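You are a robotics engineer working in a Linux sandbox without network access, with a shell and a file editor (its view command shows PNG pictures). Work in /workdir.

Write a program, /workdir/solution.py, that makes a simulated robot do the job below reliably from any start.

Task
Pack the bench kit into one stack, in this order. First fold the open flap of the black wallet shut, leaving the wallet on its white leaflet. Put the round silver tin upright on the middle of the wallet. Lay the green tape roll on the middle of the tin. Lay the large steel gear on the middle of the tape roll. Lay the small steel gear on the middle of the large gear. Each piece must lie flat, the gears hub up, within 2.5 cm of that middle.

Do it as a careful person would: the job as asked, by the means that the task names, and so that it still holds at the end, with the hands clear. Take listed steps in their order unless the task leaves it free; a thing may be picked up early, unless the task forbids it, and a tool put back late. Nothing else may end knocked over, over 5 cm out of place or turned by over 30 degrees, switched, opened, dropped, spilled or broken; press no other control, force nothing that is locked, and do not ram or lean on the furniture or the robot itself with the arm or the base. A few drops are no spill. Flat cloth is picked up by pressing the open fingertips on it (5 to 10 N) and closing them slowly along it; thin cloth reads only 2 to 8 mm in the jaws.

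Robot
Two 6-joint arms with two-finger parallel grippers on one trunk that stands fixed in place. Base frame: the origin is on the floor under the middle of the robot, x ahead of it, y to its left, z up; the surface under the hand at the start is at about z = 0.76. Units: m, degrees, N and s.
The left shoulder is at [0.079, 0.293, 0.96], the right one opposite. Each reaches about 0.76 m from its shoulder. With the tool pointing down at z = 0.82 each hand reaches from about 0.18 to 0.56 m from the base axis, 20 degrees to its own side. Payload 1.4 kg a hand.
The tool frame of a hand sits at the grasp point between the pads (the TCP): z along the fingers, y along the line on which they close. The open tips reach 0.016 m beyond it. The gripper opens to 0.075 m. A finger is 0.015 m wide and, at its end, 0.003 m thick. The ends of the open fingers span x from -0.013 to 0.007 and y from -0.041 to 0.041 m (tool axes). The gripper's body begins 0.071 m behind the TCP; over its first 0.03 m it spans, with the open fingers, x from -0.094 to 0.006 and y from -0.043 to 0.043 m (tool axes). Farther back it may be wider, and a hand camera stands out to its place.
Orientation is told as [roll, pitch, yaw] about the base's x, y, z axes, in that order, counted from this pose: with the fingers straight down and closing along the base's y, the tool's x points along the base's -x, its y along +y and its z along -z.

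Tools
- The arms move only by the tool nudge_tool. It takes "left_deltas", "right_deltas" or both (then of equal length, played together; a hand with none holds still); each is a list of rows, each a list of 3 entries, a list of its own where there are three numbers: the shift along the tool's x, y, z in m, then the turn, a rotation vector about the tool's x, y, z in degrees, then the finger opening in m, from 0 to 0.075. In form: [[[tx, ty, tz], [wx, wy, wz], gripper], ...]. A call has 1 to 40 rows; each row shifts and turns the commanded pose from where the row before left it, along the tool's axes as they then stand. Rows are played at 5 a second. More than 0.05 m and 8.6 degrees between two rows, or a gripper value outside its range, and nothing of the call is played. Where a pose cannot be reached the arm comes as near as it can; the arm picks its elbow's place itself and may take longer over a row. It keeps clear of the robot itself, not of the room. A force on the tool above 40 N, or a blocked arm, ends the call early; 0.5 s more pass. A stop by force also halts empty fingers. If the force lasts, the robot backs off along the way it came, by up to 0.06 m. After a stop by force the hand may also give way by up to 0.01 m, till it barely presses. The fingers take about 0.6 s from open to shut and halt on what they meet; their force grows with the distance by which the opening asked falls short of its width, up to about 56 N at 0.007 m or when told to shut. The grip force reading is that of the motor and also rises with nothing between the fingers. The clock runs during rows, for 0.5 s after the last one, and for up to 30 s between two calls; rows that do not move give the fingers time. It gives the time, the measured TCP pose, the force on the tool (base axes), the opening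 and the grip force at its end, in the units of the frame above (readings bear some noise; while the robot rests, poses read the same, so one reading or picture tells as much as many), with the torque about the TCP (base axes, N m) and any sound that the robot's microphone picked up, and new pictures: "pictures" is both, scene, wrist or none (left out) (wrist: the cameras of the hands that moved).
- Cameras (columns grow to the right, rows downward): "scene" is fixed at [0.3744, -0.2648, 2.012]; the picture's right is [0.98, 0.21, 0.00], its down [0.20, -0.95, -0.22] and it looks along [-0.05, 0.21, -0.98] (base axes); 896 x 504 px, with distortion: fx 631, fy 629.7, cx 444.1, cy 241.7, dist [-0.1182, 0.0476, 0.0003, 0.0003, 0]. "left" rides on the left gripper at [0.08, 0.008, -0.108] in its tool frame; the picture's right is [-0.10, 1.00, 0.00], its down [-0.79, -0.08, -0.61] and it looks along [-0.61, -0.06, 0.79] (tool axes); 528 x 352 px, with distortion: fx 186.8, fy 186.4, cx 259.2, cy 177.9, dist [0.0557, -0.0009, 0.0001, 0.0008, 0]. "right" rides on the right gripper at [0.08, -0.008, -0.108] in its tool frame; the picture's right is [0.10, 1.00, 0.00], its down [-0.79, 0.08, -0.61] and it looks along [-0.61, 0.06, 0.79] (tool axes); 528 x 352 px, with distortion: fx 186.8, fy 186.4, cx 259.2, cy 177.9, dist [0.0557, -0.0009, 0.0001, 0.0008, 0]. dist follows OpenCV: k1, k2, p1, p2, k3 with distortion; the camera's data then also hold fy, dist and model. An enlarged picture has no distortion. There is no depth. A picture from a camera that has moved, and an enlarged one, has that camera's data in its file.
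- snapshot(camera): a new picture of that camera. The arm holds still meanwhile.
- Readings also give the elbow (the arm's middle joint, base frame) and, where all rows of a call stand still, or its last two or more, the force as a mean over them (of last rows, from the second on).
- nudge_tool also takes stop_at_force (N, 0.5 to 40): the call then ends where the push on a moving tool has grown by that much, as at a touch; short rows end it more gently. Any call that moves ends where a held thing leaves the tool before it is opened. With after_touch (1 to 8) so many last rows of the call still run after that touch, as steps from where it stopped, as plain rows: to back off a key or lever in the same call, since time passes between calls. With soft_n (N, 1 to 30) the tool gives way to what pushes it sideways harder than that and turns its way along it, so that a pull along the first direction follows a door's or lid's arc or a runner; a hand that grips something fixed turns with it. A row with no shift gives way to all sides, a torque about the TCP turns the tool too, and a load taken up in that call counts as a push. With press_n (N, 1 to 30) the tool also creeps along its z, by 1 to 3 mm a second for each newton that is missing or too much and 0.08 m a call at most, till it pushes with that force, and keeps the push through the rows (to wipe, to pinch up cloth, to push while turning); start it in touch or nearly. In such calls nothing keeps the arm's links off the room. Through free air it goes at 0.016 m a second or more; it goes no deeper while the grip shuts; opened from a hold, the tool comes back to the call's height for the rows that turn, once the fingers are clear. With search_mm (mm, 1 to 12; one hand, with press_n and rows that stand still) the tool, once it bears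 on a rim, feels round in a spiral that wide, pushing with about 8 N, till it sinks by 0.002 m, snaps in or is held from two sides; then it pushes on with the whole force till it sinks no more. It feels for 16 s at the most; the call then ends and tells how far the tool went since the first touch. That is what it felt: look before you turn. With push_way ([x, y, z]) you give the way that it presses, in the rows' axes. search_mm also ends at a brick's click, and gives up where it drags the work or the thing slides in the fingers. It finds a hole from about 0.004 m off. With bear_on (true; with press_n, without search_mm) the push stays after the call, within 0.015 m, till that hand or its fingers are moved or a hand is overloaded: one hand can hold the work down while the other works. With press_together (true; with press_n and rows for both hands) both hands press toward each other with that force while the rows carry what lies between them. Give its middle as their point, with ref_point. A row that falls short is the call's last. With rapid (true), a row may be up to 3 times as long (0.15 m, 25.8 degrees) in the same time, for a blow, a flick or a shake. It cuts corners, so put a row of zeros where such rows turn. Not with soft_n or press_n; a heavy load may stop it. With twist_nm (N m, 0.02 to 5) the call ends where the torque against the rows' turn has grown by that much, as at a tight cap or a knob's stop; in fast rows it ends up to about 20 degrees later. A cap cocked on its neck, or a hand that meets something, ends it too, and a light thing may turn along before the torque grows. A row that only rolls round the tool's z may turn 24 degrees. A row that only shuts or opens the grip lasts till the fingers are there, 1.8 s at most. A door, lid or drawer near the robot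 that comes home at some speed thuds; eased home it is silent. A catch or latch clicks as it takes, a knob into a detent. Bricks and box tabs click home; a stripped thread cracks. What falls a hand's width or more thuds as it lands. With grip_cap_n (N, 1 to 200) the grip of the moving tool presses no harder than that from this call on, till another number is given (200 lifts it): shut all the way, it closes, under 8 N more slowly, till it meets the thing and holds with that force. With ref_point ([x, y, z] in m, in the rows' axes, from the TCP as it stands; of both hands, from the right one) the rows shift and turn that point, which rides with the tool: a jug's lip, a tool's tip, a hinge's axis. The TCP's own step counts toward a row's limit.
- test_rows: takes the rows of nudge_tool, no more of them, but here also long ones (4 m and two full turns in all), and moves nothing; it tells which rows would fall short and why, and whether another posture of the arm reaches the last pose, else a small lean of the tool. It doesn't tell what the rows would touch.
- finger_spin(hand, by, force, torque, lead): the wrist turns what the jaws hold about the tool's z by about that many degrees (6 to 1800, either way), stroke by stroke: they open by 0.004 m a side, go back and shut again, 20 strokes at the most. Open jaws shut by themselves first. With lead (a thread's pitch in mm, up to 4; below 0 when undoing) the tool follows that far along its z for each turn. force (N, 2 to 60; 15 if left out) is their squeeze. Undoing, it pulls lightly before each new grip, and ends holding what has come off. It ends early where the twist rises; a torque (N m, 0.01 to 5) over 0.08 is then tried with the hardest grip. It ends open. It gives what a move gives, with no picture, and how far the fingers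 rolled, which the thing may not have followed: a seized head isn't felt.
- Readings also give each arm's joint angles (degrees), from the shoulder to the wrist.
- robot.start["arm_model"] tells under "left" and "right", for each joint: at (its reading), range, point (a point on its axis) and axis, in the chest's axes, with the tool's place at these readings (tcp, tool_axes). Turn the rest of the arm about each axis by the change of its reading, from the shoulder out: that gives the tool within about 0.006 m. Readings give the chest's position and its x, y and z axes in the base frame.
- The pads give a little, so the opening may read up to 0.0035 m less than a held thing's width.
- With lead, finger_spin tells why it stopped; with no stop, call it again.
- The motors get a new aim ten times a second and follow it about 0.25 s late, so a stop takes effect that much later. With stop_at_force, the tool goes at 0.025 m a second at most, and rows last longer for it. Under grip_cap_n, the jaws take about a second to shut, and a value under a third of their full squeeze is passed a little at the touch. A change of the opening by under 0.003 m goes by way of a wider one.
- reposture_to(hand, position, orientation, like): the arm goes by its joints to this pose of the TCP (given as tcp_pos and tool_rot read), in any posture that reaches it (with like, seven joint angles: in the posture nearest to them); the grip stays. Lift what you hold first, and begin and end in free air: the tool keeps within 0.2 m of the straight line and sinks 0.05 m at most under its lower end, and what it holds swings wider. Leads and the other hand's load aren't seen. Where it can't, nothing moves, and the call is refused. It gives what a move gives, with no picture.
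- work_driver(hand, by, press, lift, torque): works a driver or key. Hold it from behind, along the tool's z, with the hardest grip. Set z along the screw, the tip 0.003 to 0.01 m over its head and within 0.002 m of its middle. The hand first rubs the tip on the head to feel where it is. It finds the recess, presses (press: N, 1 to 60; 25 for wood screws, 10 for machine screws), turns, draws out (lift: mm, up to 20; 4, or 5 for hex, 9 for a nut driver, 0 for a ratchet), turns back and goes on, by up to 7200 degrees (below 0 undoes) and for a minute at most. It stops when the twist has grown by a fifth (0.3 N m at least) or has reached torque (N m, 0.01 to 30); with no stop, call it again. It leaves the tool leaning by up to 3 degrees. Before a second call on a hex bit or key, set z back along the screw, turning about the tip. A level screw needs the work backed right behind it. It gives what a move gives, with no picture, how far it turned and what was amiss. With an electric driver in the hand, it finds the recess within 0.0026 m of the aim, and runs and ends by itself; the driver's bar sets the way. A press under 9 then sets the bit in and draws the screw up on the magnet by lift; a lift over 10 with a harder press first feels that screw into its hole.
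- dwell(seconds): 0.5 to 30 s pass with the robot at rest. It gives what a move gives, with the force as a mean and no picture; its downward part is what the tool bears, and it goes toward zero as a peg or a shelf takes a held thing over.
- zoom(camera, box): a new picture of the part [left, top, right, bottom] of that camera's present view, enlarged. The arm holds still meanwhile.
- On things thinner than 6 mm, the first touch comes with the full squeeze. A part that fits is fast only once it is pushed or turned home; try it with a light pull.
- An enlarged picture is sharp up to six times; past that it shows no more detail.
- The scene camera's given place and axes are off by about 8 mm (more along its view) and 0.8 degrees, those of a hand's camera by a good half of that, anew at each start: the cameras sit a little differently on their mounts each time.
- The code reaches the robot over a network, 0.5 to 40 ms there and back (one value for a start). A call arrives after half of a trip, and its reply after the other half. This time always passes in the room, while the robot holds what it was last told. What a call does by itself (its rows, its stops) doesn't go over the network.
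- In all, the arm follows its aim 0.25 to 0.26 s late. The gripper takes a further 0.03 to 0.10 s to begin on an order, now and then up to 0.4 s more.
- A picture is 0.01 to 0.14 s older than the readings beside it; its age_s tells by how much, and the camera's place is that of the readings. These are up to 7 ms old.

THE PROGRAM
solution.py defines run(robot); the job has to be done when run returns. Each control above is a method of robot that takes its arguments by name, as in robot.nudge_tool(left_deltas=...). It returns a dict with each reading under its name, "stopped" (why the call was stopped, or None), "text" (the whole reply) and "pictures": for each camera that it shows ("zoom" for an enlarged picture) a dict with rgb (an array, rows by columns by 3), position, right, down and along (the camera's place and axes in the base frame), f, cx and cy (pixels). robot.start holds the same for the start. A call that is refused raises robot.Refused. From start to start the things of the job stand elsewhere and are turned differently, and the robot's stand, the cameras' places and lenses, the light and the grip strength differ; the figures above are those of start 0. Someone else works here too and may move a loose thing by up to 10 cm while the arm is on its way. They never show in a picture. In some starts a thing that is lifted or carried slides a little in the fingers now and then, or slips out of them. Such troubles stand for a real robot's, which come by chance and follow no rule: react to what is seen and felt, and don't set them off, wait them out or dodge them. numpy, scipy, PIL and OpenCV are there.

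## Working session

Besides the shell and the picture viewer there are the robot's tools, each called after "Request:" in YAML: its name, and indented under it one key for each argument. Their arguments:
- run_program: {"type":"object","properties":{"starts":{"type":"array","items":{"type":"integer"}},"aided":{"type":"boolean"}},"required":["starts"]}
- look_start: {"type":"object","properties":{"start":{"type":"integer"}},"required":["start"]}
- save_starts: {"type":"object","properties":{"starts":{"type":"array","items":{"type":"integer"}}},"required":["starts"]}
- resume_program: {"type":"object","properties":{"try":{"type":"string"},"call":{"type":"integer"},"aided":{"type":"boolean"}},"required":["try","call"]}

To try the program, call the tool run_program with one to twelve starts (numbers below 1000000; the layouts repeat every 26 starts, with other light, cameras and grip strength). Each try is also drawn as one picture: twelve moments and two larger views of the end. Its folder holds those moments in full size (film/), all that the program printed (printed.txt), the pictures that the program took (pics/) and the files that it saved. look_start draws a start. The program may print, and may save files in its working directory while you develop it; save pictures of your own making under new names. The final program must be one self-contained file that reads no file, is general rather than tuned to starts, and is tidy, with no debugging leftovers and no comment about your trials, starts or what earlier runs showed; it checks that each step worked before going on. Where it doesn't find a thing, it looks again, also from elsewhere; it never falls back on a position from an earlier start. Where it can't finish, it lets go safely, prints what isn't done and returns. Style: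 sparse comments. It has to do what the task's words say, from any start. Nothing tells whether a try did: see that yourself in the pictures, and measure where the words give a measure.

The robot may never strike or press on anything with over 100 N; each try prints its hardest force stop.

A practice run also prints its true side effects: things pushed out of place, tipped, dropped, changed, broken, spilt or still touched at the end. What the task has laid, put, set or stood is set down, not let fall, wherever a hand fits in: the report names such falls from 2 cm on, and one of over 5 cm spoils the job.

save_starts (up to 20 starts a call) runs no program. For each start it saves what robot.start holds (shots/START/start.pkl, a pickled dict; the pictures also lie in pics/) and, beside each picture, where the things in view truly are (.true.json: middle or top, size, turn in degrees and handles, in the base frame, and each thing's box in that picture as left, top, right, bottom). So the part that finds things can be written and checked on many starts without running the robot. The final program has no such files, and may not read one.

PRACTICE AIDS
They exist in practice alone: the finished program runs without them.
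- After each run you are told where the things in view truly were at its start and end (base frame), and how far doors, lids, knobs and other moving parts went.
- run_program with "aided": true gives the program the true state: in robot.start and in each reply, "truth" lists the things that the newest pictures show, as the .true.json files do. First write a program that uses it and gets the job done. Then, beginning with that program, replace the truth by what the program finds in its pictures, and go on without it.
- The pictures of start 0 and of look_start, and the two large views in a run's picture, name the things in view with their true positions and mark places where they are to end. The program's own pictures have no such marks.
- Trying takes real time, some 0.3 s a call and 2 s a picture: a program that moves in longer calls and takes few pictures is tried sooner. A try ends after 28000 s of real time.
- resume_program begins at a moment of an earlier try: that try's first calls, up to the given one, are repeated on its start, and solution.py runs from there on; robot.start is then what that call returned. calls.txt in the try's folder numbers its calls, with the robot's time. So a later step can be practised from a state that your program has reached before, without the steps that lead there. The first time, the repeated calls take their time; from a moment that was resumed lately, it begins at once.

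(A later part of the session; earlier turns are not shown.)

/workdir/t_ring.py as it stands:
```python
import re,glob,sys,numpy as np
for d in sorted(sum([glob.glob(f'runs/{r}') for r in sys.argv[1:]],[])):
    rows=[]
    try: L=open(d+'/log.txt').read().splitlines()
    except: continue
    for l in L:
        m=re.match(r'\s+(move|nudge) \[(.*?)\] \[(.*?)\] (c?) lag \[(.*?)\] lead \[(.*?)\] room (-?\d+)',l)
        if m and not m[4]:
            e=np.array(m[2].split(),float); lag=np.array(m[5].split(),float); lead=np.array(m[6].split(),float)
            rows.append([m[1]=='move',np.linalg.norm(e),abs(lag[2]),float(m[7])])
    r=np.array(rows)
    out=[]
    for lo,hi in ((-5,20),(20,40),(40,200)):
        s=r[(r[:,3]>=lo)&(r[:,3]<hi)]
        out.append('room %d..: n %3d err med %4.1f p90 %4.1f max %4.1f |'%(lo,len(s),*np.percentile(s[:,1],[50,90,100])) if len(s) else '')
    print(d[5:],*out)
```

Request:
run_program:
  starts: [145,114,144,154,155,156,157,158,159,160,161,162]

```text
start 145: the program ran to its end; ended at 1082 s after 737 calls; force stops 0; side effects: none; picture: runs/045_start145/film.png
truly, at the start (base frame, m): wallet flap middle [0.628, 0.097, 0.791], turned to 150.6 degrees (shut 0.0, open 175.0); grease tin middle [0.48, 0.2, 0.773], turned -90.0 degrees; wallet middle [0.602, -0.004, 0.767], turned 76.0 degrees; insulating tape middle [0.39, -0.2, 0.769], turned -79.0 degrees; grease tin lid middle [0.48, 0.2, 0.784], turned -90.0 degrees; large spur gear middle [0.514, -0.227, 0.768], turned 116.0 degrees; small spur gear middle [0.429, 0.008, 0.768], turned -84.0 degrees; parts leaflet middle [0.587, -0.003, 0.762], its own corners [[0.636, -0.1, 0.76], [0.641, -0.09, 0.76], [0.493, -0.042, 0.764], [0.488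, -0.051, 0.76]], 52% lying open; motor lead middle [0.617, 0.256, 0.766]; pinion middle [0.643, 0.221, 0.79], turned to -0.0 degrees (shut 0.0, open 360.0); five-way motor plug middle [0.612, 0.284, 0.764], turned -13.0 degrees; brass-pinion round stepper motor middle [0.642, 0.222, 0.771], turned -146.0 degrees; hollow-ended pulley middle [0.638, 0.299, 0.79], turned to 0.0 degrees (shut 0.0, open 360.0); ferrite-lead round stepper motor middle [0.64, 0.299, 0.77], turned -91.0 degrees; tester power key middle [0.614, -0.2, 0.814], slid to -0.0 (shut 0.0, open 0.002); pinion middle [0.692, 0.209, 0.784], turned to -0.0 degrees (shut 0.0, open 360.0)
truly, at the end (base frame, m): wallet flap middle [0.566, -0.027, 0.775], turned to -0.0 degrees (shut 0.0, open 175.0); wallet middle [0.566, -0.027, 0.765], turned 94.0 degrees; insulating tape middle [0.564, -0.021, 0.817], turned -51.0 degrees; grease tin lid middle [0.556, -0.028, 0.803], turned -91.0 degrees; large spur gear middle [0.565, -0.019, 0.834], turned 134.0 degrees; small spur gear middle [0.429, 0.008, 0.768], turned -84.0 degrees; measuring jug middle [0.44, -0.48, 0.858], turned -90.0 degrees
truly, parts that move: wallet flap turns from 0 (shut) to 175 (open) degrees: 150.6 at the start, -0 to 152.7 on the way, -0 at the end; pinion turns from 0 (shut) to 360 (open) degrees: -0 at the start, -0 to -0 on the way, -0 at the end; hollow-ended pulley turns from 0 (shut) to 360 (open) degrees: 0 at the start, 0 to 0 on the way, 0 at the end; tester power key slides from 0 (shut) to 2 (open) mm: -0 at the start, -0 to -0 on the way, -0 at the end; pinion turns from 0 (shut) to 360 (open) degrees: -0 at the start, -0 to -0 on the way, -0 at the end; end-stop lever turns from 0 (shut) to 8 (open) degrees: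 -0 at the start, -0 to -0 on the way, -0 at the end; tester speed dial turns from 0 (shut) to 120 (open) degrees: 0 at the start, 0 to 0 on the way, 0 at the end; tester run key slides from 0 (shut) to 2 (open) mm: -0 at the start, -0 to -0 on the way, -0 at the end

start 114: the program ran to its end; ended at 1237 s after 945 calls; force stops 0; side effects: wallet was pushed out of place; picture: runs/045_start114/film.png
truly, at the start (base frame, m): wallet flap middle [0.442, -0.062, 0.791], turned to 150.0 degrees (shut 0.0, open 175.0); grease tin middle [0.43, 0.15, 0.773], turned -90.0 degrees; wallet middle [0.543, -0.04, 0.767], turned -168.0 degrees; insulating tape middle [0.306, -0.289, 0.769], turned -149.0 degrees; grease tin lid middle [0.43, 0.15, 0.784], turned -90.0 degrees; large spur gear middle [0.445, -0.148, 0.768], turned 169.0 degrees; small spur gear middle [0.399, 0.063, 0.768], turned 25.0 degrees; motor lead middle [0.567, 0.206, 0.766]; pinion middle [0.593, 0.171, 0.79], turned to -0.0 degrees (shut 0.0, open 360.0); five-way motor plug middle [0.562, 0.234, 0.764], turned -13.0 degrees; brass-pinion round stepper motor middle [0.592, 0.173, 0.771], turned -146.0 degrees; hollow-ended pulley middle [0.588, 0.249, 0.79], turned to 0.0 degrees (shut 0.0, open 360.0); parts leaflet middle [0.549, -0.054, 0.762], its own corners [[0.615, 0.033, 0.76], [0.603, 0.033, 0.761], [0.626, -0.12, 0.765], [0.636, -0.122, 0.76]], 52% lying open; ferrite-lead round stepper motor middle [0.59, 0.249, 0.77], turned -91.0 degrees; tester power key middle [0.564, -0.25, 0.814], slid to -0.0 (shut 0.0, open 0.002); end-stop lead middle [0.647, 0.163, 0.782]
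truly, at the end (base frame, m): wallet flap middle [0.606, 0.003, 0.775], turned to -0.0 degrees (shut 0.0, open 175.0); grease tin middle [0.602, 0.0, 0.792], turned -110.0 degrees; wallet middle [0.606, 0.003, 0.765], turned -160.0 degrees; insulating tape middle [0.59, -0.005, 0.817], turned -74.0 degrees; grease tin lid middle [0.602, 0.0, 0.803], turned -110.0 degrees; large spur gear middle [0.447, -0.147, 0.768], turned 168.0 degrees; small spur gear middle [0.399, 0.063, 0.768], turned 25.0 degrees; parts leaflet middle [0.555, -0.05, 0.765], its own corners [[0.609, 0.035, 0.76], [0.604, 0.045, 0.76], [0.641, -0.107, 0.761], [0.635, -0.119, 0.76]], 46% lying open; thin guide rod middle [0.697, 0.039, 0.764], turned -91.0 degrees; thin guide rod middle [0.706, 0.035, 0.764], turned -91.0 degrees; end-stop block middle [0.654, 0.104, 0.773], turned -90.0 degrees; thick guide rod middle [0.677, 0.09, 0.765], turned -91.0 degrees; thick guide rod middle [0.688, 0.083, 0.765], turned -91.0 degrees; switch lever middle [0.72, 0.063, 0.763], turned to -0.0 degrees (shut 0.0, open 8.0); limit switch middle [0.72, 0.068, 0.763], turned -96.0 degrees; switch lever middle [0.719, 0.08, 0.763], turned to -0.0 degrees (shut 0.0, open 8.0)
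truly, parts that move: wallet flap turns from 0 (shut) to 175 (open) degrees: 150 at the start, -0 to 153 on the way, -0 at the end; pinion turns from 0 (shut) to 360 (open) degrees: -0 at the start, -0 to -0 on the way, -0 at the end; hollow-ended pulley turns from 0 (shut) to 360 (open) degrees: 0 at the start, 0 to 0 on the way, 0 at the end; tester power key slides from 0 (shut) to 2 (open) mm: -0 at the start, -0 to -0 on the way, -0 at the end; tester speed dial turns from 0 (shut) to 120 (open) degrees: 0 at the start, 0 to 0 on the way, 0 at the end; tester run key slides from 0 (shut) to 2 (open) mm: -0 at the start, -0 to -0 on the way, -0 at the end; tester ohm key slides from 0 (shut) to 2 (open) mm: -0 at the start, -0 to -0 on the way, -0 at the end; tester direction knob turns from 0 (shut) to 60 (open) degrees: 0 at the start, 0 to 0 on the way, 0 at the end

start 144: the program ran to its end; ended at 385 s after 256 calls; force stops 0; side effects: none; picture: runs/045_start144/film.png
truly, at the start (base frame, m): wallet flap middle [0.621, -0.026, 0.791], turned to 149.7 degrees (shut 0.0, open 175.0); grease tin middle [0.48, 0.1, 0.773], turned -90.0 degrees; wallet middle [0.541, -0.092, 0.767], turned 40.0 degrees; insulating tape middle [0.507, -0.338, 0.769], turned 28.0 degrees; grease tin lid middle [0.48, 0.1, 0.784], turned -90.0 degrees; large spur gear middle [0.433, -0.238, 0.768], turned 19.0 degrees; small spur gear middle [0.349, -0.118, 0.768], turned 70.0 degrees; tester power key middle [0.614, -0.3, 0.814], slid to -0.0 (shut 0.0, open 0.002); measuring jug middle [0.44, -0.58, 0.858], turned -90.0 degrees; parts leaflet middle [0.529, -0.082, 0.762], its own corners [[0.511, -0.19, 0.76], [0.521, -0.184, 0.761],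 [0.43, -0.058, 0.763], [0.421, -0.062, 0.76]], 52% lying open; tester run key middle [0.614, -0.331, 0.814], slid to -0.0 (shut 0.0, open 0.002); tester ohm key middle [0.614, -0.362, 0.814], slid to -0.0 (shut 0.0, open 0.002); tester speed dial middle [0.645, -0.31, 0.821], turned to 0.0 degrees (shut 0.0, open 120.0); tester direction knob middle [0.645, -0.358, 0.821], turned to 0.0 degrees (shut 0.0, open 60.0); stepper tester middle [0.65, -0.28, 0.786], turned -90.0 degrees; motor lead middle [0.617, 0.156, 0.766]
truly, at the end (base frame, m): wallet flap middle [0.545, -0.092, 0.775], turned to -0.0 degrees (shut 0.0, open 175.0); grease tin middle [0.536, -0.097, 0.792], turned -112.0 degrees; wallet middle [0.545, -0.092, 0.765], turned 43.0 degrees; insulating tape middle [0.537, -0.097, 0.817], turned 54.0 degrees; grease tin lid middle [0.536, -0.097, 0.803], turned -112.0 degrees; large spur gear middle [0.537, -0.097, 0.834], turned 31.0 degrees; small spur gear middle [0.535, -0.098, 0.85], turned 75.0 degrees; measuring jug middle [0.44, -0.58, 0.858], turned -90.0 degrees; vice screw bar middle [0.225, 0.99, 0.806], turned to 0.0 degrees (shut 0.0, open 200.0); vice jaw middle [0.3, 0.99, 0.83], slid to 0.0 (shut 0.0, open 0.08)
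truly, parts that move: wallet flap turns from 0 (shut) to 175 (open) degrees: 149.7 at the start, -0 to 149.7 on the way, -0 at the end; tester power key slides from 0 (shut) to 2 (open) mm: -0 at the start, -0 to -0 on the way, -0 at the end; tester run key slides from 0 (shut) to 2 (open) mm: -0 at the start, -0 to -0 on the way, -0 at the end; tester ohm key slides from 0 (shut) to 2 (open) mm: -0 at the start, -0 to -0 on the way, -0 at the end; tester speed dial turns from 0 (shut) to 120 (open) degrees: 0 at the start, 0 to 0 on the way, 0 at the end; tester direction knob turns from 0 (shut) to 60 (open) degrees: 0 at the start, 0 to 0 on the way, 0 at the end; vice screw bar turns from 0 (shut) to 200 (open) degrees: 0 at the start, 0 to 0 on the way, 0 at the end; vice jaw slides from 0 (shut) to 80 (open) mm: 0 at the start, 0 to 0 on the way, 0 at the end

start 154: the program ran to its end; ended at 460 s after 289 calls; force stops 0; side effects: none; picture: runs/045_start154/film.png
truly, at the start (base frame, m): wallet flap middle [0.514, 0.02, 0.792], turned to 149.2 degrees (shut 0.0, open 175.0); grease tin middle [0.48, 0.1, 0.773], turned -90.0 degrees; wallet middle [0.594, -0.045, 0.767], turned 141.0 degrees; insulating tape middle [0.426, -0.286, 0.769], turned 102.0 degrees; grease tin lid middle [0.48, 0.1, 0.784], turned -90.0 degrees; large spur gear middle [0.516, -0.252, 0.768], turned -78.0 degrees; small spur gear middle [0.413, -0.072, 0.768], turned -142.0 degrees; parts leaflet middle [0.587, -0.059, 0.762], its own corners [[0.696, -0.056, 0.76], [0.688, -0.047, 0.761], [0.582, -0.16, 0.763], [0.588, -0.169, 0.76]], 52% lying open; motor lead middle [0.617, 0.156, 0.766]; five-way motor plug middle [0.612, 0.184, 0.764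], turned -13.0 degrees; pinion middle [0.643, 0.121, 0.79], turned to -0.0 degrees (shut 0.0, open 360.0); brass-pinion round stepper motor middle [0.642, 0.122, 0.771], turned -146.0 degrees; hollow-ended pulley middle [0.638, 0.199, 0.79], turned to 0.0 degrees (shut 0.0, open 360.0); ferrite-lead round stepper motor middle [0.64, 0.199, 0.77], turned -91.0 degrees; tester power key middle [0.614, -0.3, 0.814], slid to -0.0 (shut 0.0, open 0.002); tester run key middle [0.614, -0.331, 0.814], slid to -0.0 (shut 0.0, open 0.002)
truly, at the end (base frame, m): wallet flap middle [0.615, -0.052, 0.775], turned to -0.0 degrees (shut 0.0, open 175.0); grease tin middle [0.625, -0.056, 0.792], turned -109.0 degrees; insulating tape middle [0.627, -0.054, 0.817], turned -175.0 degrees; grease tin lid middle [0.625, -0.056, 0.803], turned -109.0 degrees; large spur gear middle [0.629, -0.053, 0.834], turned -31.0 degrees; small spur gear middle [0.631, -0.052, 0.85], turned -150.0 degrees; measuring jug middle [0.44, -0.58, 0.858], turned -90.0 degrees; vice screw bar middle [0.225, 0.99, 0.806], turned to 0.0 degrees (shut 0.0, open 200.0); vice jaw middle [0.3, 0.99, 0.83], slid to 0.0 (shut 0.0, open 0.08)
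truly, parts that move: wallet flap turns from 0 (shut) to 175 (open) degrees: 149.2 at the start, -0 to 152 on the way, -0 at the end; pinion turns from 0 (shut) to 360 (open) degrees: -0 at the start, -0 to -0 on the way, -0 at the end; hollow-ended pulley turns from 0 (shut) to 360 (open) degrees: 0 at the start, 0 to 0 on the way, 0 at the end; tester power key slides from 0 (shut) to 2 (open) mm: -0 at the start, -0 to -0 on the way, -0 at the end; tester run key slides from 0 (shut) to 2 (open) mm: -0 at the start, -0 to -0 on the way, -0 at the end; pinion turns from 0 (shut) to 360 (open) degrees: -0 at the start, -0 to -0 on the way, -0 at the end; pinion turns from 0 (shut) to 360 (open) degrees: -0 at the start, -0 to -0 on the way, -0 at the end; vice screw bar turns from 0 (shut) to 200 (open) degrees: 0 at the start, 0 to 0 on the way, 0 at the end

start 155: the program ran to its end; ended at 487 s after 313 calls; force stops 0; side effects: none; picture: runs/045_start155/film.png
truly, at the start (base frame, m): wallet flap middle [0.571, -0.053, 0.789], turned to 150.5 degrees (shut 0.0, open 175.0); grease tin middle [0.48, 0.15, 0.773], turned -90.0 degrees; wallet middle [0.602, 0.047, 0.768], turned -107.0 degrees; insulating tape middle [0.458, -0.228, 0.769], turned 87.0 degrees; grease tin lid middle [0.48, 0.15, 0.784], turned -90.0 degrees; large spur gear middle [0.477, -0.064, 0.768], turned 121.0 degrees; small spur gear middle [0.327, 0.058, 0.768], turned 148.0 degrees; motor lead middle [0.617, 0.206, 0.766]; five-way motor plug middle [0.612, 0.234, 0.764], turned -13.0 degrees; pinion middle [0.643, 0.171, 0.79], turned to -0.0 degrees (shut 0.0, open 360.0); hollow-ended pulley middle [0.638, 0.249, 0.79], turned to 0.0 degrees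 (shut 0.0, open 360.0); brass-pinion round stepper motor middle [0.642, 0.172, 0.771], turned -146.0 degrees; ferrite-lead round stepper motor middle [0.64, 0.249, 0.77], turned -91.0 degrees; parts leaflet middle [0.617, 0.045, 0.762], its own corners [[0.574, 0.145, 0.76], [0.568, 0.134, 0.762], [0.712, 0.08, 0.761], [0.719, 0.087, 0.76]], 52% lying open; motor lead middle [0.671, 0.255, 0.771]; brushed motor middle [0.624, 0.369, 0.779], turned 91.0 degrees
truly, at the end (base frame, m): wallet flap middle [0.611, 0.051, 0.775], turned to -0.0 degrees (shut 0.0, open 175.0); grease tin middle [0.614, 0.058, 0.792], turned -95.0 degrees; wallet middle [0.611, 0.051, 0.765], turned -113.0 degrees; insulating tape middle [0.62, 0.059, 0.816], turned 115.0 degrees; grease tin lid middle [0.614, 0.059, 0.803], turned -95.0 degrees; large spur gear middle [0.618, 0.061, 0.834], turned 140.0 degrees; small spur gear middle [0.62, 0.062, 0.85], turned 178.0 degrees; measuring jug middle [0.44, -0.53, 0.858], turned -90.0 degrees
truly, parts that move: wallet flap turns from 0 (shut) to 175 (open) degrees: 150.5 at the start, -0 to 150.9 on the way, -0 at the end; pinion turns from 0 (shut) to 360 (open) degrees: -0 at the start, -0 to -0 on the way, -0 at the end; hollow-ended pulley turns from 0 (shut) to 360 (open) degrees: 0 at the start, 0 to 0 on the way, 0 at the end; tester power key slides from 0 (shut) to 2 (open) mm: -0 at the start, -0 to -0 on the way, -0 at the end; tester speed dial turns from 0 (shut) to 120 (open) degrees: 0 at the start, 0 to 0 on the way, 0 at the end; tester run key slides from 0 (shut) to 2 (open) mm: -0 at the start, -0 to -0 on the way, -0 at the end; end-stop lever turns from 0 (shut) to 8 (open) degrees: -0 at the start, -0 to -0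 on the way, -0 at the end; tester ohm key slides from 0 (shut) to 2 (open) mm: -0 at the start, -0 to -0 on the way, -0 at the end

start 156: the program ran to its end; ended at 435 s after 276 calls; force stops 0; side effects: none; picture: runs/045_start156/film.png
truly, at the start (base frame, m): wallet flap middle [0.555, 0.08, 0.791], turned to 149.8 degrees (shut 0.0, open 175.0); grease tin middle [0.43, 0.15, 0.773], turned -90.0 degrees; wallet middle [0.545, -0.023, 0.767], turned 85.0 degrees; insulating tape middle [0.321, -0.056, 0.769], turned 116.0 degrees; grease tin lid middle [0.43, 0.15, 0.784], turned -90.0 degrees; large spur gear middle [0.478, -0.168, 0.768], turned -59.0 degrees; small spur gear middle [0.28, 0.112, 0.768], turned -52.0 degrees; parts leaflet middle [0.529, -0.025, 0.762], its own corners [[0.593, -0.113, 0.76], [0.596, -0.102, 0.761], [0.443, -0.077, 0.763], [0.439, -0.087, 0.76]], 52% lying open; motor lead middle [0.567, 0.206, 0.766]; five-way motor plug middle [0.562, 0.234, 0.764], turned -13.0 degrees; tester power key middle [0.564, -0.25, 0.814], slid to -0.0 (shut 0.0, open 0.002); brass-pinion round stepper motor middle [0.592, 0.173, 0.771], turned -146.0 degrees; ferrite-lead round stepper motor middle [0.59, 0.249, 0.77], turned -91.0 degrees; tester run key middle [0.564, -0.281, 0.814], slid to -0.0 (shut 0.0, open 0.002); tester speed dial middle [0.595, -0.26, 0.821], turned to 0.0 degrees (shut 0.0, open 120.0); tester ohm key middle [0.564, -0.312, 0.814], slid to -0.0 (shut 0.0, open 0.002)
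truly, at the end (base frame, m): wallet flap middle [0.551, -0.031, 0.775], turned to -0.0 degrees (shut 0.0, open 175.0); insulating tape middle [0.552, -0.04, 0.817], turned 102.0 degrees; grease tin lid middle [0.553, -0.039, 0.803], turned -103.0 degrees; large spur gear middle [0.555, -0.038, 0.834], turned -48.0 degrees; small spur gear middle [0.554, -0.039, 0.85], turned -84.0 degrees; measuring jug middle [0.39, -0.53, 0.858], turned -90.0 degrees; ultrasonic bath timer knob middle [0.545, -0.524, 0.792], turned to 0.0 degrees (shut 0.0, open 270.0)
truly, parts that move: wallet flap turns from 0 (shut) to 175 (open) degrees: 149.8 at the start, -0 to 151.8 on the way, -0 at the end; tester power key slides from 0 (shut) to 2 (open) mm: -0 at the start, -0 to -0 on the way, -0 at the end; tester run key slides from 0 (shut) to 2 (open) mm: -0 at the start, -0 to -0 on the way, -0 at the end; tester speed dial turns from 0 (shut) to 120 (open) degrees: 0 at the start, 0 to 0 on the way, 0 at the end; tester ohm key slides from 0 (shut) to 2 (open) mm: -0 at the start, -0 to -0 on the way, -0 at the end; tester direction knob turns from 0 (shut) to 60 (open) degrees: 0 at the start, 0 to 0 on the way, 0 at the end; ultrasonic bath power button slides from 0 (shut) to 2 (open) mm: -0 at the start, -0 to -0 on the way, -0 at the end; ultrasonic bath timer knob turns from 0 (shut) to 270 (open) degrees: 0 at the start, 0 to 0 on the way, 0 at the end

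start 157: the program ran to its end; ended at 550 s after 343 calls; force stops 0; side effects: wallet was pushed out of place; picture: runs/045_start157/film.png
truly, at the start (base frame, m): wallet flap middle [0.674, -0.088, 0.791], turned to 150.3 degrees (shut 0.0, open 175.0); grease tin middle [0.53, 0.15, 0.773], turned -90.0 degrees; wallet middle [0.659, 0.015, 0.767], turned -82.0 degrees; insulating tape middle [0.453, -0.033, 0.769], turned 153.0 degrees; grease tin lid middle [0.53, 0.15, 0.784], turned -90.0 degrees; large spur gear middle [0.569, -0.21, 0.768], turned -129.0 degrees; small spur gear middle [0.451, 0.182, 0.768], turned 157.0 degrees; tester power key middle [0.664, -0.25, 0.814], slid to -0.0 (shut 0.0, open 0.002); tester run key middle [0.664, -0.281, 0.814], slid to -0.0 (shut 0.0, open 0.002); tester ohm key middle [0.664, -0.312, 0.814], slid to -0.0 (shut 0.0, open 0.002); tester speed dial middle [0.695, -0.26, 0.821], turned to 0.0 degrees (shut 0.0, open 120.0); measuring jug middle [0.49, -0.53, 0.858], turned -90.0 degrees; tester direction knob middle [0.695, -0.308, 0.821], turned to 0.0 degrees (shut 0.0, open 60.0); stepper tester middle [0.7, -0.23, 0.786], turned -90.0 degrees; parts leaflet middle [0.674, 0.02, 0.762], its own corners [[0.591, 0.092, 0.76], [0.591, 0.08, 0.761], [0.744, 0.091, 0.772], [0.747, 0.102, 0.76]], 52% lying open
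truly, at the end (base frame, m): wallet flap middle [0.599, 0.005, 0.774], turned to -0.0 degrees (shut 0.0, open 175.0); grease tin middle [0.604, 0.009, 0.792], turned -99.0 degrees; wallet middle [0.599, 0.005, 0.765], turned -74.0 degrees; insulating tape middle [0.608, 0.008, 0.816], turned 169.0 degrees; grease tin lid middle [0.604, 0.009, 0.803], turned -99.0 degrees; large spur gear middle [0.608, 0.006, 0.834], turned -61.0 degrees; small spur gear middle [0.609, 0.005, 0.85], turned -149.0 degrees; measuring jug middle [0.49, -0.53, 0.858], turned -90.0 degrees
truly, parts that move: wallet flap turns from 0 (shut) to 175 (open) degrees: 150.3 at the start, -0 to 150.3 on the way, -0 at the end; tester power key slides from 0 (shut) to 2 (open) mm: -0 at the start, -0 to -0 on the way, -0 at the end; tester run key slides from 0 (shut) to 2 (open) mm: -0 at the start, -0 to -0 on the way, -0 at the end; tester ohm key slides from 0 (shut) to 2 (open) mm: -0 at the start, -0 to -0 on the way, -0 at the end; tester speed dial turns from 0 (shut) to 120 (open) degrees: 0 at the start, 0 to 0 on the way, 0 at the end; tester direction knob turns from 0 (shut) to 60 (open) degrees: 0 at the start, 0 to 0 on the way, 0 at the end; end-stop lever turns from 0 (shut) to 8 (open) degrees: -0 at the start, -0 to -0 on the way, -0 at the end; pinion turns from 0 (shut) to 360 (open) degrees: -0 at the start, -0 to -0 on the way, -0 at the end

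start 158: the program ran to its end; ended at 423 s after 265 calls; force stops 0; side effects: none; picture: runs/045_start158/film.png
truly, at the start (base frame, m): wallet flap middle [0.564, -0.1, 0.792], turned to 149.2 degrees (shut 0.0, open 175.0); grease tin middle [0.43, 0.15, 0.773], turned -90.0 degrees; wallet middle [0.51, -0.012, 0.767], turned -59.0 degrees; insulating tape middle [0.321, -0.054, 0.769], turned -143.0 degrees; grease tin lid middle [0.43, 0.15, 0.784], turned -90.0 degrees; large spur gear middle [0.392, -0.149, 0.768], turned 180.0 degrees; small spur gear middle [0.328, 0.146, 0.768], turned -103.0 degrees; tester power key middle [0.564, -0.25, 0.814], slid to -0.0 (shut 0.0, open 0.002); tester run key middle [0.564, -0.281, 0.814], slid to -0.0 (shut 0.0, open 0.002); parts leaflet middle [0.521, -0.002, 0.762], its own corners [[0.417, 0.031, 0.76], [0.422, 0.021, 0.761], [0.559, 0.093, 0.763], [0.556, 0.103, 0.76]], 52% lying open; tester speed dial middle [0.595, -0.26, 0.821], turned to 0.0 degrees (shut 0.0, open 120.0); tester ohm key middle [0.564, -0.312, 0.814], slid to -0.0 (shut 0.0, open 0.002); tester direction knob middle [0.595, -0.308, 0.821], turned to 0.0 degrees (shut 0.0, open 60.0); stepper tester middle [0.6, -0.23, 0.786], turned -90.0 degrees; measuring jug middle [0.39, -0.53, 0.858], turned -90.0 degrees; motor lead middle [0.567, 0.206, 0.766]
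truly, at the end (base frame, m): wallet flap middle [0.514, -0.022, 0.775], turned to -0.0 degrees (shut 0.0, open 175.0); wallet middle [0.514, -0.022, 0.765], turned -56.0 degrees; insulating tape middle [0.511, -0.02, 0.817], turned -133.0 degrees; grease tin lid middle [0.513, -0.02, 0.803], turned -99.0 degrees; large spur gear middle [0.509, -0.02, 0.834], turned -167.0 degrees; small spur gear middle [0.509, -0.019, 0.85], turned -126.0 degrees; measuring jug middle [0.39, -0.53, 0.858], turned -90.0 degrees; ultrasonic bath timer knob middle [0.545, -0.524, 0.792], turned to 0.0 degrees (shut 0.0, open 270.0); ultrasonic bath power button middle [0.552, -0.585, 0.786], slid to -0.0 (shut 0.0, open 0.002)
truly, parts that move: wallet flap turns from 0 (shut) to 175 (open) degrees: 149.2 at the start, -0 to 149.7 on the way, -0 at the end; tester power key slides from 0 (shut) to 2 (open) mm: -0 at the start, -0 to -0 on the way, -0 at the end; tester run key slides from 0 (shut) to 2 (open) mm: -0 at the start, -0 to -0 on the way, -0 at the end; tester speed dial turns from 0 (shut) to 120 (open) degrees: 0 at the start, 0 to 0 on the way, 0 at the end; tester ohm key slides from 0 (shut) to 2 (open) mm: -0 at the start, -0 to -0 on the way, -0 at the end; tester direction knob turns from 0 (shut) to 60 (open) degrees: 0 at the start, 0 to 0 on the way, 0 at the end; ultrasonic bath timer knob turns from 0 (shut) to 270 (open) degrees: 0 at the start, 0 to 0 on the way, 0 at the end; ultrasonic bath power button slides from 0 (shut) to 2 (open) mm: -0 at the start, -0 to -0 on the way, -0 at the end

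start 159: the program ran to its end; ended at 568 s after 350 calls; force stops 0; side effects: none; picture: runs/045_start159/film.png
truly, at the start (base frame, m): wallet flap middle [0.626, -0.137, 0.792], turned to 149.6 degrees (shut 0.0, open 175.0); grease tin middle [0.48, 0.15, 0.773], turned -90.0 degrees; wallet middle [0.605, -0.036, 0.767], turned -78.0 degrees; insulating tape middle [0.401, -0.175, 0.769], turned -116.0 degrees; grease tin lid middle [0.48, 0.15, 0.784], turned -90.0 degrees; large spur gear middle [0.538, -0.272, 0.768], turned -172.0 degrees; small spur gear middle [0.455, 0.016, 0.768], turned -171.0 degrees; measuring jug middle [0.44, -0.53, 0.858], turned -90.0 degrees; tester power key middle [0.614, -0.25, 0.814], slid to -0.0 (shut 0.0, open 0.002); tester run key middle [0.614, -0.281, 0.814], slid to -0.0 (shut 0.0, open 0.002); tester ohm key middle [0.614, -0.312, 0.814], slid to -0.0 (shut 0.0, open 0.002); tester speed dial middle [0.645, -0.26, 0.821], turned to 0.0 degrees (shut 0.0, open 120.0); tester direction knob middle [0.645, -0.308, 0.821], turned to 0.0 degrees (shut 0.0, open 60.0); stepper tester middle [0.65, -0.23, 0.786], turned -90.0 degrees; parts leaflet middle [0.619, -0.03, 0.762], its own corners [[0.532, 0.036, 0.76], [0.533, 0.024, 0.761], [0.686, 0.046, 0.763], [0.687, 0.056, 0.76]], 52% lying open; ultrasonic bath timer knob middle [0.595, -0.524, 0.792], turned to 0.0 degrees (shut 0.0, open 270.0)
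truly, at the end (base frame, m): wallet flap middle [0.606, -0.027, 0.775], turned to -0.0 degrees (shut 0.0, open 175.0); grease tin middle [0.606, -0.014, 0.792], turned -112.0 degrees; wallet middle [0.606, -0.027, 0.765], turned -92.0 degrees; insulating tape middle [0.608, -0.015, 0.817], turned -124.0 degrees; grease tin lid middle [0.606, -0.014, 0.803], turned -112.0 degrees; large spur gear middle [0.611, -0.012, 0.834], turned -150.0 degrees; small spur gear middle [0.609, -0.013, 0.85], turned 160.0 degrees; measuring jug middle [0.44, -0.53, 0.858], turned -90.0 degrees
truly, parts that move: wallet flap turns from 0 (shut) to 175 (open) degrees: 149.6 at the start, -0 to 150.7 on the way, -0 at the end; tester power key slides from 0 (shut) to 2 (open) mm: -0 at the start, -0 to -0 on the way, -0 at the end; tester run key slides from 0 (shut) to 2 (open) mm: -0 at the start, -0 to -0 on the way, -0 at the end; tester ohm key slides from 0 (shut) to 2 (open) mm: -0 at the start, -0 to -0 on the way, -0 at the end; tester speed dial turns from 0 (shut) to 120 (open) degrees: 0 at the start, 0 to 0 on the way, 0 at the end; tester direction knob turns from 0 (shut) to 60 (open) degrees: 0 at the start, 0 to 0 on the way, 0 at the end; ultrasonic bath timer knob turns from 0 (shut) to 270 (open) degrees: 0 at the start, 0 to 0 on the way, 0 at the end; pinion turns from 0 (shut) to 360 (open) degrees: -0 at the start, -0 to -0 on the way, -0 at the end

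start 160: the program ran to its end; ended at 395 s after 260 calls; force stops 0; side effects: none; picture: runs/045_start160/film.png
truly, at the start (base frame, m): wallet flap middle [0.35, -0.045, 0.791], turned to 149.6 degrees (shut 0.0, open 175.0); grease tin middle [0.48, 0.1, 0.773], turned -90.0 degrees; wallet middle [0.434, -0.106, 0.767], turned 144.0 degrees; insulating tape middle [0.409, -0.352, 0.769], turned 40.0 degrees; grease tin lid middle [0.48, 0.1, 0.784], turned -90.0 degrees; large spur gear middle [0.546, -0.258, 0.768], turned -49.0 degrees; small spur gear middle [0.345, 0.041, 0.768], turned 30.0 degrees; parts leaflet middle [0.427, -0.12, 0.762], its own corners [[0.536, -0.111, 0.76], [0.528, -0.103, 0.761], [0.428, -0.222, 0.763], [0.435, -0.23, 0.76]], 52% lying open; tester power key middle [0.614, -0.3, 0.814], slid to -0.0 (shut 0.0, open 0.002); tester run key middle [0.614, -0.331, 0.814], slid to -0.0 (shut 0.0, open 0.002); tester ohm key middle [0.614, -0.362, 0.814], slid to -0.0 (shut 0.0, open 0.002); tester speed dial middle [0.645, -0.31, 0.821], turned to 0.0 degrees (shut 0.0, open 120.0); tester direction knob middle [0.645, -0.358, 0.821], turned to 0.0 degrees (shut 0.0, open 60.0); stepper tester middle [0.65, -0.28, 0.786], turned -90.0 degrees; measuring jug middle [0.44, -0.58, 0.858], turned -90.0 degrees; motor lead middle [0.617, 0.156, 0.766]
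truly, at the end (base frame, m): wallet flap middle [0.437, -0.099, 0.775], turned to -0.0 degrees (shut 0.0, open 175.0); wallet middle [0.437, -0.099, 0.765], turned 149.0 degrees; insulating tape middle [0.441, -0.099, 0.817], turned 76.0 degrees; grease tin lid middle [0.442, -0.099, 0.803], turned -111.0 degrees; large spur gear middle [0.445, -0.101, 0.834], turned -27.0 degrees; small spur gear middle [0.443, -0.103, 0.85], turned 35.0 degrees; measuring jug middle [0.44, -0.58, 0.858], turned -90.0 degrees; vice screw bar middle [0.225, 0.99, 0.806], turned to 0.0 degrees (shut 0.0, open 200.0); vice jaw middle [0.3, 0.99, 0.83], slid to 0.0 (shut 0.0, open 0.08)
truly, parts that move: wallet flap turns from 0 (shut) to 175 (open) degrees: 149.6 at the start, -0 to 150.4 on the way, -0 at the end; tester power key slides from 0 (shut) to 2 (open) mm: -0 at the start, -0 to -0 on the way, -0 at the end; tester run key slides from 0 (shut) to 2 (open) mm: -0 at the start, -0 to -0 on the way, -0 at the end; tester ohm key slides from 0 (shut) to 2 (open) mm: -0 at the start, -0 to -0 on the way, -0 at the end; tester speed dial turns from 0 (shut) to 120 (open) degrees: 0 at the start, 0 to 0 on the way, 0 at the end; tester direction knob turns from 0 (shut) to 60 (open) degrees: 0 at the start, 0 to 0 on the way, 0 at the end; vice screw bar turns from 0 (shut) to 200 (open) degrees: 0 at the start, 0 to 0 on the way, 0 at the end; vice jaw slides from 0 (shut) to 80 (open) mm: 0 at the start, 0 to 0 on the way, 0 at the end

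start 161: the program ran to its end; ended at 576 s after 376 calls; force stops 0; side effects: none; picture: runs/045_start161/film.png
truly, at the start (base frame, m): wallet flap middle [0.68, -0.12, 0.791], turned to 149.8 degrees (shut 0.0, open 175.0); grease tin middle [0.53, 0.1, 0.773], turned -90.0 degrees; wallet middle [0.585, -0.079, 0.767], turned -23.0 degrees; insulating tape middle [0.455, -0.083, 0.769], turned -106.0 degrees; grease tin lid middle [0.53, 0.1, 0.784], turned -90.0 degrees; large spur gear middle [0.506, -0.228, 0.768], turned -84.0 degrees; small spur gear middle [0.377, -0.011, 0.768], turned 161.0 degrees; parts leaflet middle [0.588, -0.064, 0.762], its own corners [[0.484, -0.097, 0.76], [0.494, -0.104, 0.761], [0.564, 0.035, 0.763], [0.556, 0.041, 0.76]], 52% lying open; tester power key middle [0.664, -0.3, 0.814], slid to -0.0 (shut 0.0, open 0.002); tester run key middle [0.664, -0.331, 0.814], slid to -0.0 (shut 0.0, open 0.002); tester ohm key middle [0.664, -0.362, 0.814], slid to -0.0 (shut 0.0, open 0.002); tester speed dial middle [0.695, -0.31, 0.821], turned to 0.0 degrees (shut 0.0, open 120.0); motor lead middle [0.667, 0.156, 0.766]; five-way motor plug middle [0.662, 0.184, 0.764], turned -13.0 degrees; pinion middle [0.693, 0.121, 0.79], turned to -0.0 degrees (shut 0.0, open 360.0); tester direction knob middle [0.695, -0.358, 0.821], turned to 0.0 degrees (shut 0.0, open 60.0)
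truly, at the end (base frame, m): wallet flap middle [0.59, -0.074, 0.775], turned to -0.0 degrees (shut 0.0, open 175.0); grease tin middle [0.581, -0.073, 0.792], turned -99.0 degrees; wallet middle [0.59, -0.074, 0.765], turned -15.0 degrees; insulating tape middle [0.58, -0.073, 0.817], turned -64.0 degrees; grease tin lid middle [0.581, -0.073, 0.803], turned -99.0 degrees; large spur gear middle [0.578, -0.073, 0.834], turned -72.0 degrees; small spur gear middle [0.576, -0.077, 0.85], turned 166.0 degrees; measuring jug middle [0.49, -0.58, 0.858], turned -90.0 degrees; vice screw bar middle [0.275, 0.99, 0.806], turned to 0.0 degrees (shut 0.0, open 200.0); vice jaw middle [0.35, 0.99, 0.83], slid to 0.0 (shut 0.0, open 0.08)
truly, parts that move: wallet flap turns from 0 (shut) to 175 (open) degrees: 149.8 at the start, -0 to 149.9 on the way, -0 at the end; tester power key slides from 0 (shut) to 2 (open) mm: -0 at the start, -0 to -0 on the way, -0 at the end; tester run key slides from 0 (shut) to 2 (open) mm: -0 at the start, -0 to -0 on the way, -0 at the end; tester ohm key slides from 0 (shut) to 2 (open) mm: -0 at the start, -0 to -0 on the way, -0 at the end; tester speed dial turns from 0 (shut) to 120 (open) degrees: 0 at the start, 0 to 0 on the way, 0 at the end; pinion turns from 0 (shut) to 360 (open) degrees: -0 at the start, -0 to -0 on the way, -0 at the end; tester direction knob turns from 0 (shut) to 60 (open) degrees: 0 at the start, 0 to 0 on the way, 0 at the end; vice screw bar turns from 0 (shut) to 200 (open) degrees: 0 at the start, 0 to 0 on the way, 0 at the end

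start 162: the program ran to its end; ended at 434 s after 304 calls; force stops 0; side effects: none; picture: runs/045_start162/film.png
truly, at the start (base frame, m): wallet flap middle [0.475, 0.541, 0.791], turned to 150.0 degrees (shut 0.0, open 175.0); grease tin middle [0.269, 0.481, 0.773], turned -45.0 degrees; wallet middle [0.437, 0.444, 0.767], turned 69.0 degrees; insulating tape middle [0.574, 0.136, 0.769], turned 38.0 degrees; grease tin lid middle [0.269, 0.481, 0.784], turned -45.0 degrees; large spur gear middle [0.488, 0.167, 0.768], turned 68.0 degrees; small spur gear middle [0.305, 0.249, 0.768], turned -149.0 degrees; hollow-ended pulley middle [0.311, 0.663, 0.79], turned to 0.0 degrees (shut 0.0, open 360.0); brushed motor middle [0.215, 0.737, 0.779], turned 136.0 degrees; five-way motor plug middle [0.302, 0.633, 0.764], turned 32.0 degrees; ferrite-lead round stepper motor middle [0.312, 0.664, 0.77], turned -46.0 degrees; motor lead middle [0.326, 0.617, 0.766]; motor lead middle [0.329, 0.69, 0.771]; phase wire middle [0.168, 0.776, 0.767]; motor lead middle [0.299, 0.741, 0.771]; pinion middle [0.369, 0.611, 0.79], turned to -0.0 degrees (shut 0.0, open 360.0)
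truly, at the end (base frame, m): wallet flap middle [0.446, 0.422, 0.775], turned to -0.0 degrees (shut 0.0, open 175.0); grease tin middle [0.448, 0.417, 0.792], turned -70.0 degrees; wallet middle [0.446, 0.423, 0.765], turned 69.0 degrees; insulating tape middle [0.447, 0.417, 0.817], turned 71.0 degrees; grease tin lid middle [0.448, 0.417, 0.803], turned -70.0 degrees; large spur gear middle [0.448, 0.416, 0.834], turned 101.0 degrees; small spur gear middle [0.448, 0.415, 0.85], turned -166.0 degrees; hollow-ended pulley middle [0.311, 0.663, 0.79], turned to 0.0 degrees (shut 0.0, open 360.0); brushed motor middle [0.215, 0.737, 0.779], turned 136.0 degrees; five-way motor plug middle [0.302, 0.633, 0.764], turned 32.0 degrees; ferrite-lead round stepper motor middle [0.312, 0.664, 0.77], turned -46.0 degrees; motor lead middle [0.326, 0.617, 0.766]; pinion middle [0.369, 0.611, 0.79], turned to -0.0 degrees (shut 0.0, open 360.0); motor lead middle [0.329, 0.69, 0.771]; phase wire middle [0.168, 0.776, 0.767]; brass gear middle [0.283, 0.813, 0.818], turned to 0.0 degrees (shut 0.0, open 360.0)
truly, parts that move: wallet flap turns from 0 (shut) to 175 (open) degrees: 150 at the start, -0 to 150 on the way, -0 at the end; hollow-ended pulley turns from 0 (shut) to 360 (open) degrees: 0 at the start, 0 to 0 on the way, 0 at the end; pinion turns from 0 (shut) to 360 (open) degrees: -0 at the start, -0 to -0 on the way, -0 at the end; pinion turns from 0 (shut) to 360 (open) degrees: -0 at the start, -0 to -0 on the way, -0 at the end; pinion turns from 0 (shut) to 360 (open) degrees: -0 at the start, -0 to -0 on the way, -0 at the end; pinion turns from 0 (shut) to 360 (open) degrees: -0 at the start, -0 to -0 on the way, -0 at the end; brass gear turns from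 0 (shut) to 360 (open) degrees: 0 at the start, 0 to 0 on the way, 0 at the end; end-stop lever turns from 0 (shut) to 8 (open) degrees: -0 at the start, -0 to -0 on the way, -0 at the end
```

```bash
cd /workdir; for s in 145 114 157; do echo == $s; grep -E "FAILED|PLAN|STOP|RELAY|PINCH|dragged|scene wallet|Not done|The wallet" runs/045_start$s/log.txt | cut -c1-140; done; python3 t_ring.py '045*'
```

```text
== 145
scene wallet 0.814 [0.623 0.053 0.772] yaw 76.3 angle 144.8
scene wallet 0.961 [0.625 0.048 0.771] yaw 75.4 angle 45.0
scene wallet 0.942 [0.623 0.047 0.771] yaw 76.2 angle 10.1
dragged [-0.8  6.7  0. ] 0.065
scene wallet 0.76 [0.625 0.047 0.771] yaw 76.2 angle 0.0
PLAN silver tin left 0.0 42 42
scene wallet 0.779 [0.625 0.047 0.771] yaw 75.8 angle 0.0
PLAN green tape roll right 0.0 42 42
scene wallet 0.791 [0.625 0.047 0.771] yaw 75.9 angle 0.0
PLAN large gear right 0.0 42 42
FAILED the wallet was not found
FAILED the wallet was not found
FAILED the wallet was not found
FAILED the wallet was not found
FAILED the wallet was not found
FAILED the wallet was not found
FAILED the wallet was not found
FAILED the wallet was not found
FAILED the wallet was not found
FAILED the wallet was not found
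FAILED the wallet was not found
Not done: stacking the large gear, stacking the small gear (the wallet was not found).
== 114
scene wallet 0.982 [ 0.482 -0.057  0.771] yaw -167.9 angle 154.2
scene wallet 0.974 [ 0.497 -0.053  0.771] yaw -164.3 angle 35.7
scene wallet 0.974 [ 0.495 -0.053  0.771] yaw -164.4 angle 0.0
dragged [-11.7  -7.    0. ] -3.5
scene wallet 0.974 [ 0.495 -0.053  0.771] yaw -164.4 angle 0.0
PLAN silver tin right 0.0 30 30
scene wallet 0.975 [ 0.495 -0.053  0.771] yaw -164.1 angle 0.0
PLAN green tape roll right -45.0 30 30
scene wallet 0.975 [ 0.495 -0.053  0.771] yaw -164.1 angle 0.0
PLAN large gear right 0.0 30 30
STOP 432.4 0.0505
FAILED the right arm did not get through (stopped in row 25 (right hand): the arm was blocked; the commanded pose is now the measured one)
scene wallet 0.703 [ 0.532 -0.189  0.771] yaw -179.0 angle 0.0
FAILED the silver tin was not found
scene wallet 0.885 [ 0.533 -0.187  0.771] yaw -179.8 angle 0.0
PLAN silver tin right 0.0 42 42
FAILED the silver tin is not where it was seen
scene wallet 0.884 [ 0.533 -0.187  0.771] yaw -179.8 angle 0.0
PLAN silver tin right -15.0 39 39
FAILED the silver tin is not where it was seen
scene wallet 0.882 [ 0.533 -0.187  0.771] yaw -179.8 angle 0.0
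PLAN silver tin right 0.0 39 39
FAILED the silver tin is not where it was seen
scene wallet 0.885 [ 0.533 -0.187  0.771] yaw -179.8 angle 0.0
PLAN silver tin right 15.0 39 39
FAILED the silver tin is not where it was seen
scene wallet 0.884 [ 0.533 -0.187  0.771] yaw -179.8 angle 0.0
PLAN silver tin right -15.0 39 39
FAILED the silver tin is not where it was seen
scene wallet 0.885 [ 0.533 -0.187  0.771] yaw -179.8 angle 0.0
PLAN silver tin right 0.0 39 39
FAILED the silver tin is not where it was seen
scene wallet 0.886 [ 0.533 -0.187  0.771] yaw -179.8 angle 0.0
PLAN silver tin right 15.0 39 39
FAILED the silver tin is not where it was seen
scene wallet 0.886 [ 0.533 -0.187  0.771] yaw -179.8 angle 0.0
PLAN silver tin right -30.0 42 42
FAILED the silver tin is not where it was seen
scene wallet 0.887 [ 0.533 -0.187  0.771] yaw -179.8 angle 0.0
PLAN silver tin right -15.0 39 39
FAILED the silver tin is not where it was seen
scene wallet 0.884 [ 0.533 -0.187  0.771] yaw -179.8 angle 0.0
PLAN silver tin right 30.0 42 42
FAILED the silver tin is not where it was seen
== 157
scene wallet 0.934 [ 0.672 -0.036  0.771] yaw -80.8 angle 167.1
scene wallet 0.973 [ 0.677 -0.041  0.771] yaw -77.6 angle 28.6
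scene wallet 0.963 [ 0.679 -0.039  0.771] yaw -76.5 angle 0.0
dragged [-2.5  3.9  0. ] -4.3
scene wallet 0.958 [ 0.679 -0.039  0.771] yaw -76.5 angle 0.0
PLAN silver tin left 0.0 48 50
scene wallet 0.94 [ 0.681 -0.038  0.771] yaw -75.6 angle 0.0
PLAN green tape roll left 0.0 48 52
scene wallet 0.908 [ 0.681 -0.038  0.771] yaw -75.7 angle 0.0
RELAY [ 0.459 -0.034  0.76 ]
PLAN large gear right 0.0 33 33
scene wallet 0.908 [ 0.681 -0.038  0.771] yaw -75.7 angle 0.0
PLAN large gear left -30.0 48 54
scene wallet 0.953 [ 0.679 -0.037  0.771] yaw -74.3 angle 0.0
PLAN small gear left -60.0 48 52
scene wallet 0.945 [ 0.619 -0.046  0.771] yaw -74.0 angle 0.0
The wallet is shut and all four pieces are stacked on it.
Not done: keeping the wallet in its place on the leaflet (it has slid 6 cm).
045_start114 room -5..: n 126 err med  1.9 p90  4.2 max 14.0 | room 20..: n  62 err med  1.8 p90  3.9 max  8.8 | room 40..: n  21 err med  2.6 p90  5.4 max  7.5 |
045_start144 room -5..: n   9 err med  2.0 p90  3.3 max  4.8 | room 20..: n  20 err med  2.3 p90  6.2 max  6.8 | room 40..: n  50 err med  1.7 p90  4.3 max  7.6 |
045_start145 room -5..: n 150 err med  2.4 p90  3.8 max 15.6 | room 20..: n  34 err med  3.2 p90  6.6 max 12.0 | room 40..: n  26 err med  1.9 p90  6.0 max 10.5 |
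045_start154 room -5..: n  22 err med  3.2 p90  5.8 max  9.7 | room 20..: n  19 err med  4.8 p90  7.0 max  9.9 | room 40..: n  48 err med  2.0 p90  6.1 max 10.7 |
045_start155 room -5..: n  19 err med  2.4 p90  6.0 max  7.4 | room 20..: n  29 err med  3.3 p90  8.6 max 11.2 | room 40..: n  41 err med  2.0 p90  4.5 max 10.5 |
045_start156 room -5..: n  15 err med  2.6 p90  4.8 max  5.1 | room 20..: n  21 err med  3.1 p90  5.5 max  7.0 | room 40..: n  43 err med  1.9 p90  7.7 max 10.7 |
045_start157 room -5..: n  38 err med  3.9 p90  7.7 max 13.9 | room 20..: n  16 err med  4.5 p90  8.5 max 10.9 | room 40..: n  51 err med  2.0 p90  7.2 max 11.5 |
045_start158 room -5..: n  15 err med  2.5 p90  4.4 max  7.5 | room 20..: n  20 err med  3.0 p90  6.3 max  7.9 | room 40..: n  46 err med  1.6 p90  4.1 max  7.3 |
045_start159 room -5..: n  27 err med  2.5 p90  4.5 max  6.2 | room 20..: n  31 err med  3.0 p90  8.3 max 11.1 | room 40..: n  45 err med  1.9 p90  7.2 max 10.3 |
045_start160 room -5..: n   2 err med  1.1 p90  1.2 max  1.2 | room 20..: n  24 err med  2.3 p90  5.2 max  6.0 | room 40..: n  56 err med  2.1 p90  6.1 max 10.1 |
045_start161 room -5..: n  12 err med  3.4 p90  5.6 max  7.6 | room 20..: n  44 err med  2.7 p90  7.2 max 10.9 | room 40..: n  53 err med  1.6 p90  4.3 max 11.3 |
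045_start162 room -5..: n  14 err med  2.1 p90  3.2 max  6.0 | room 20..: n  31 err med  1.8 p90  2.4 max  2.9 | room 40..: n  39 err med  1.8 p90  5.1 max  9.5 |
```

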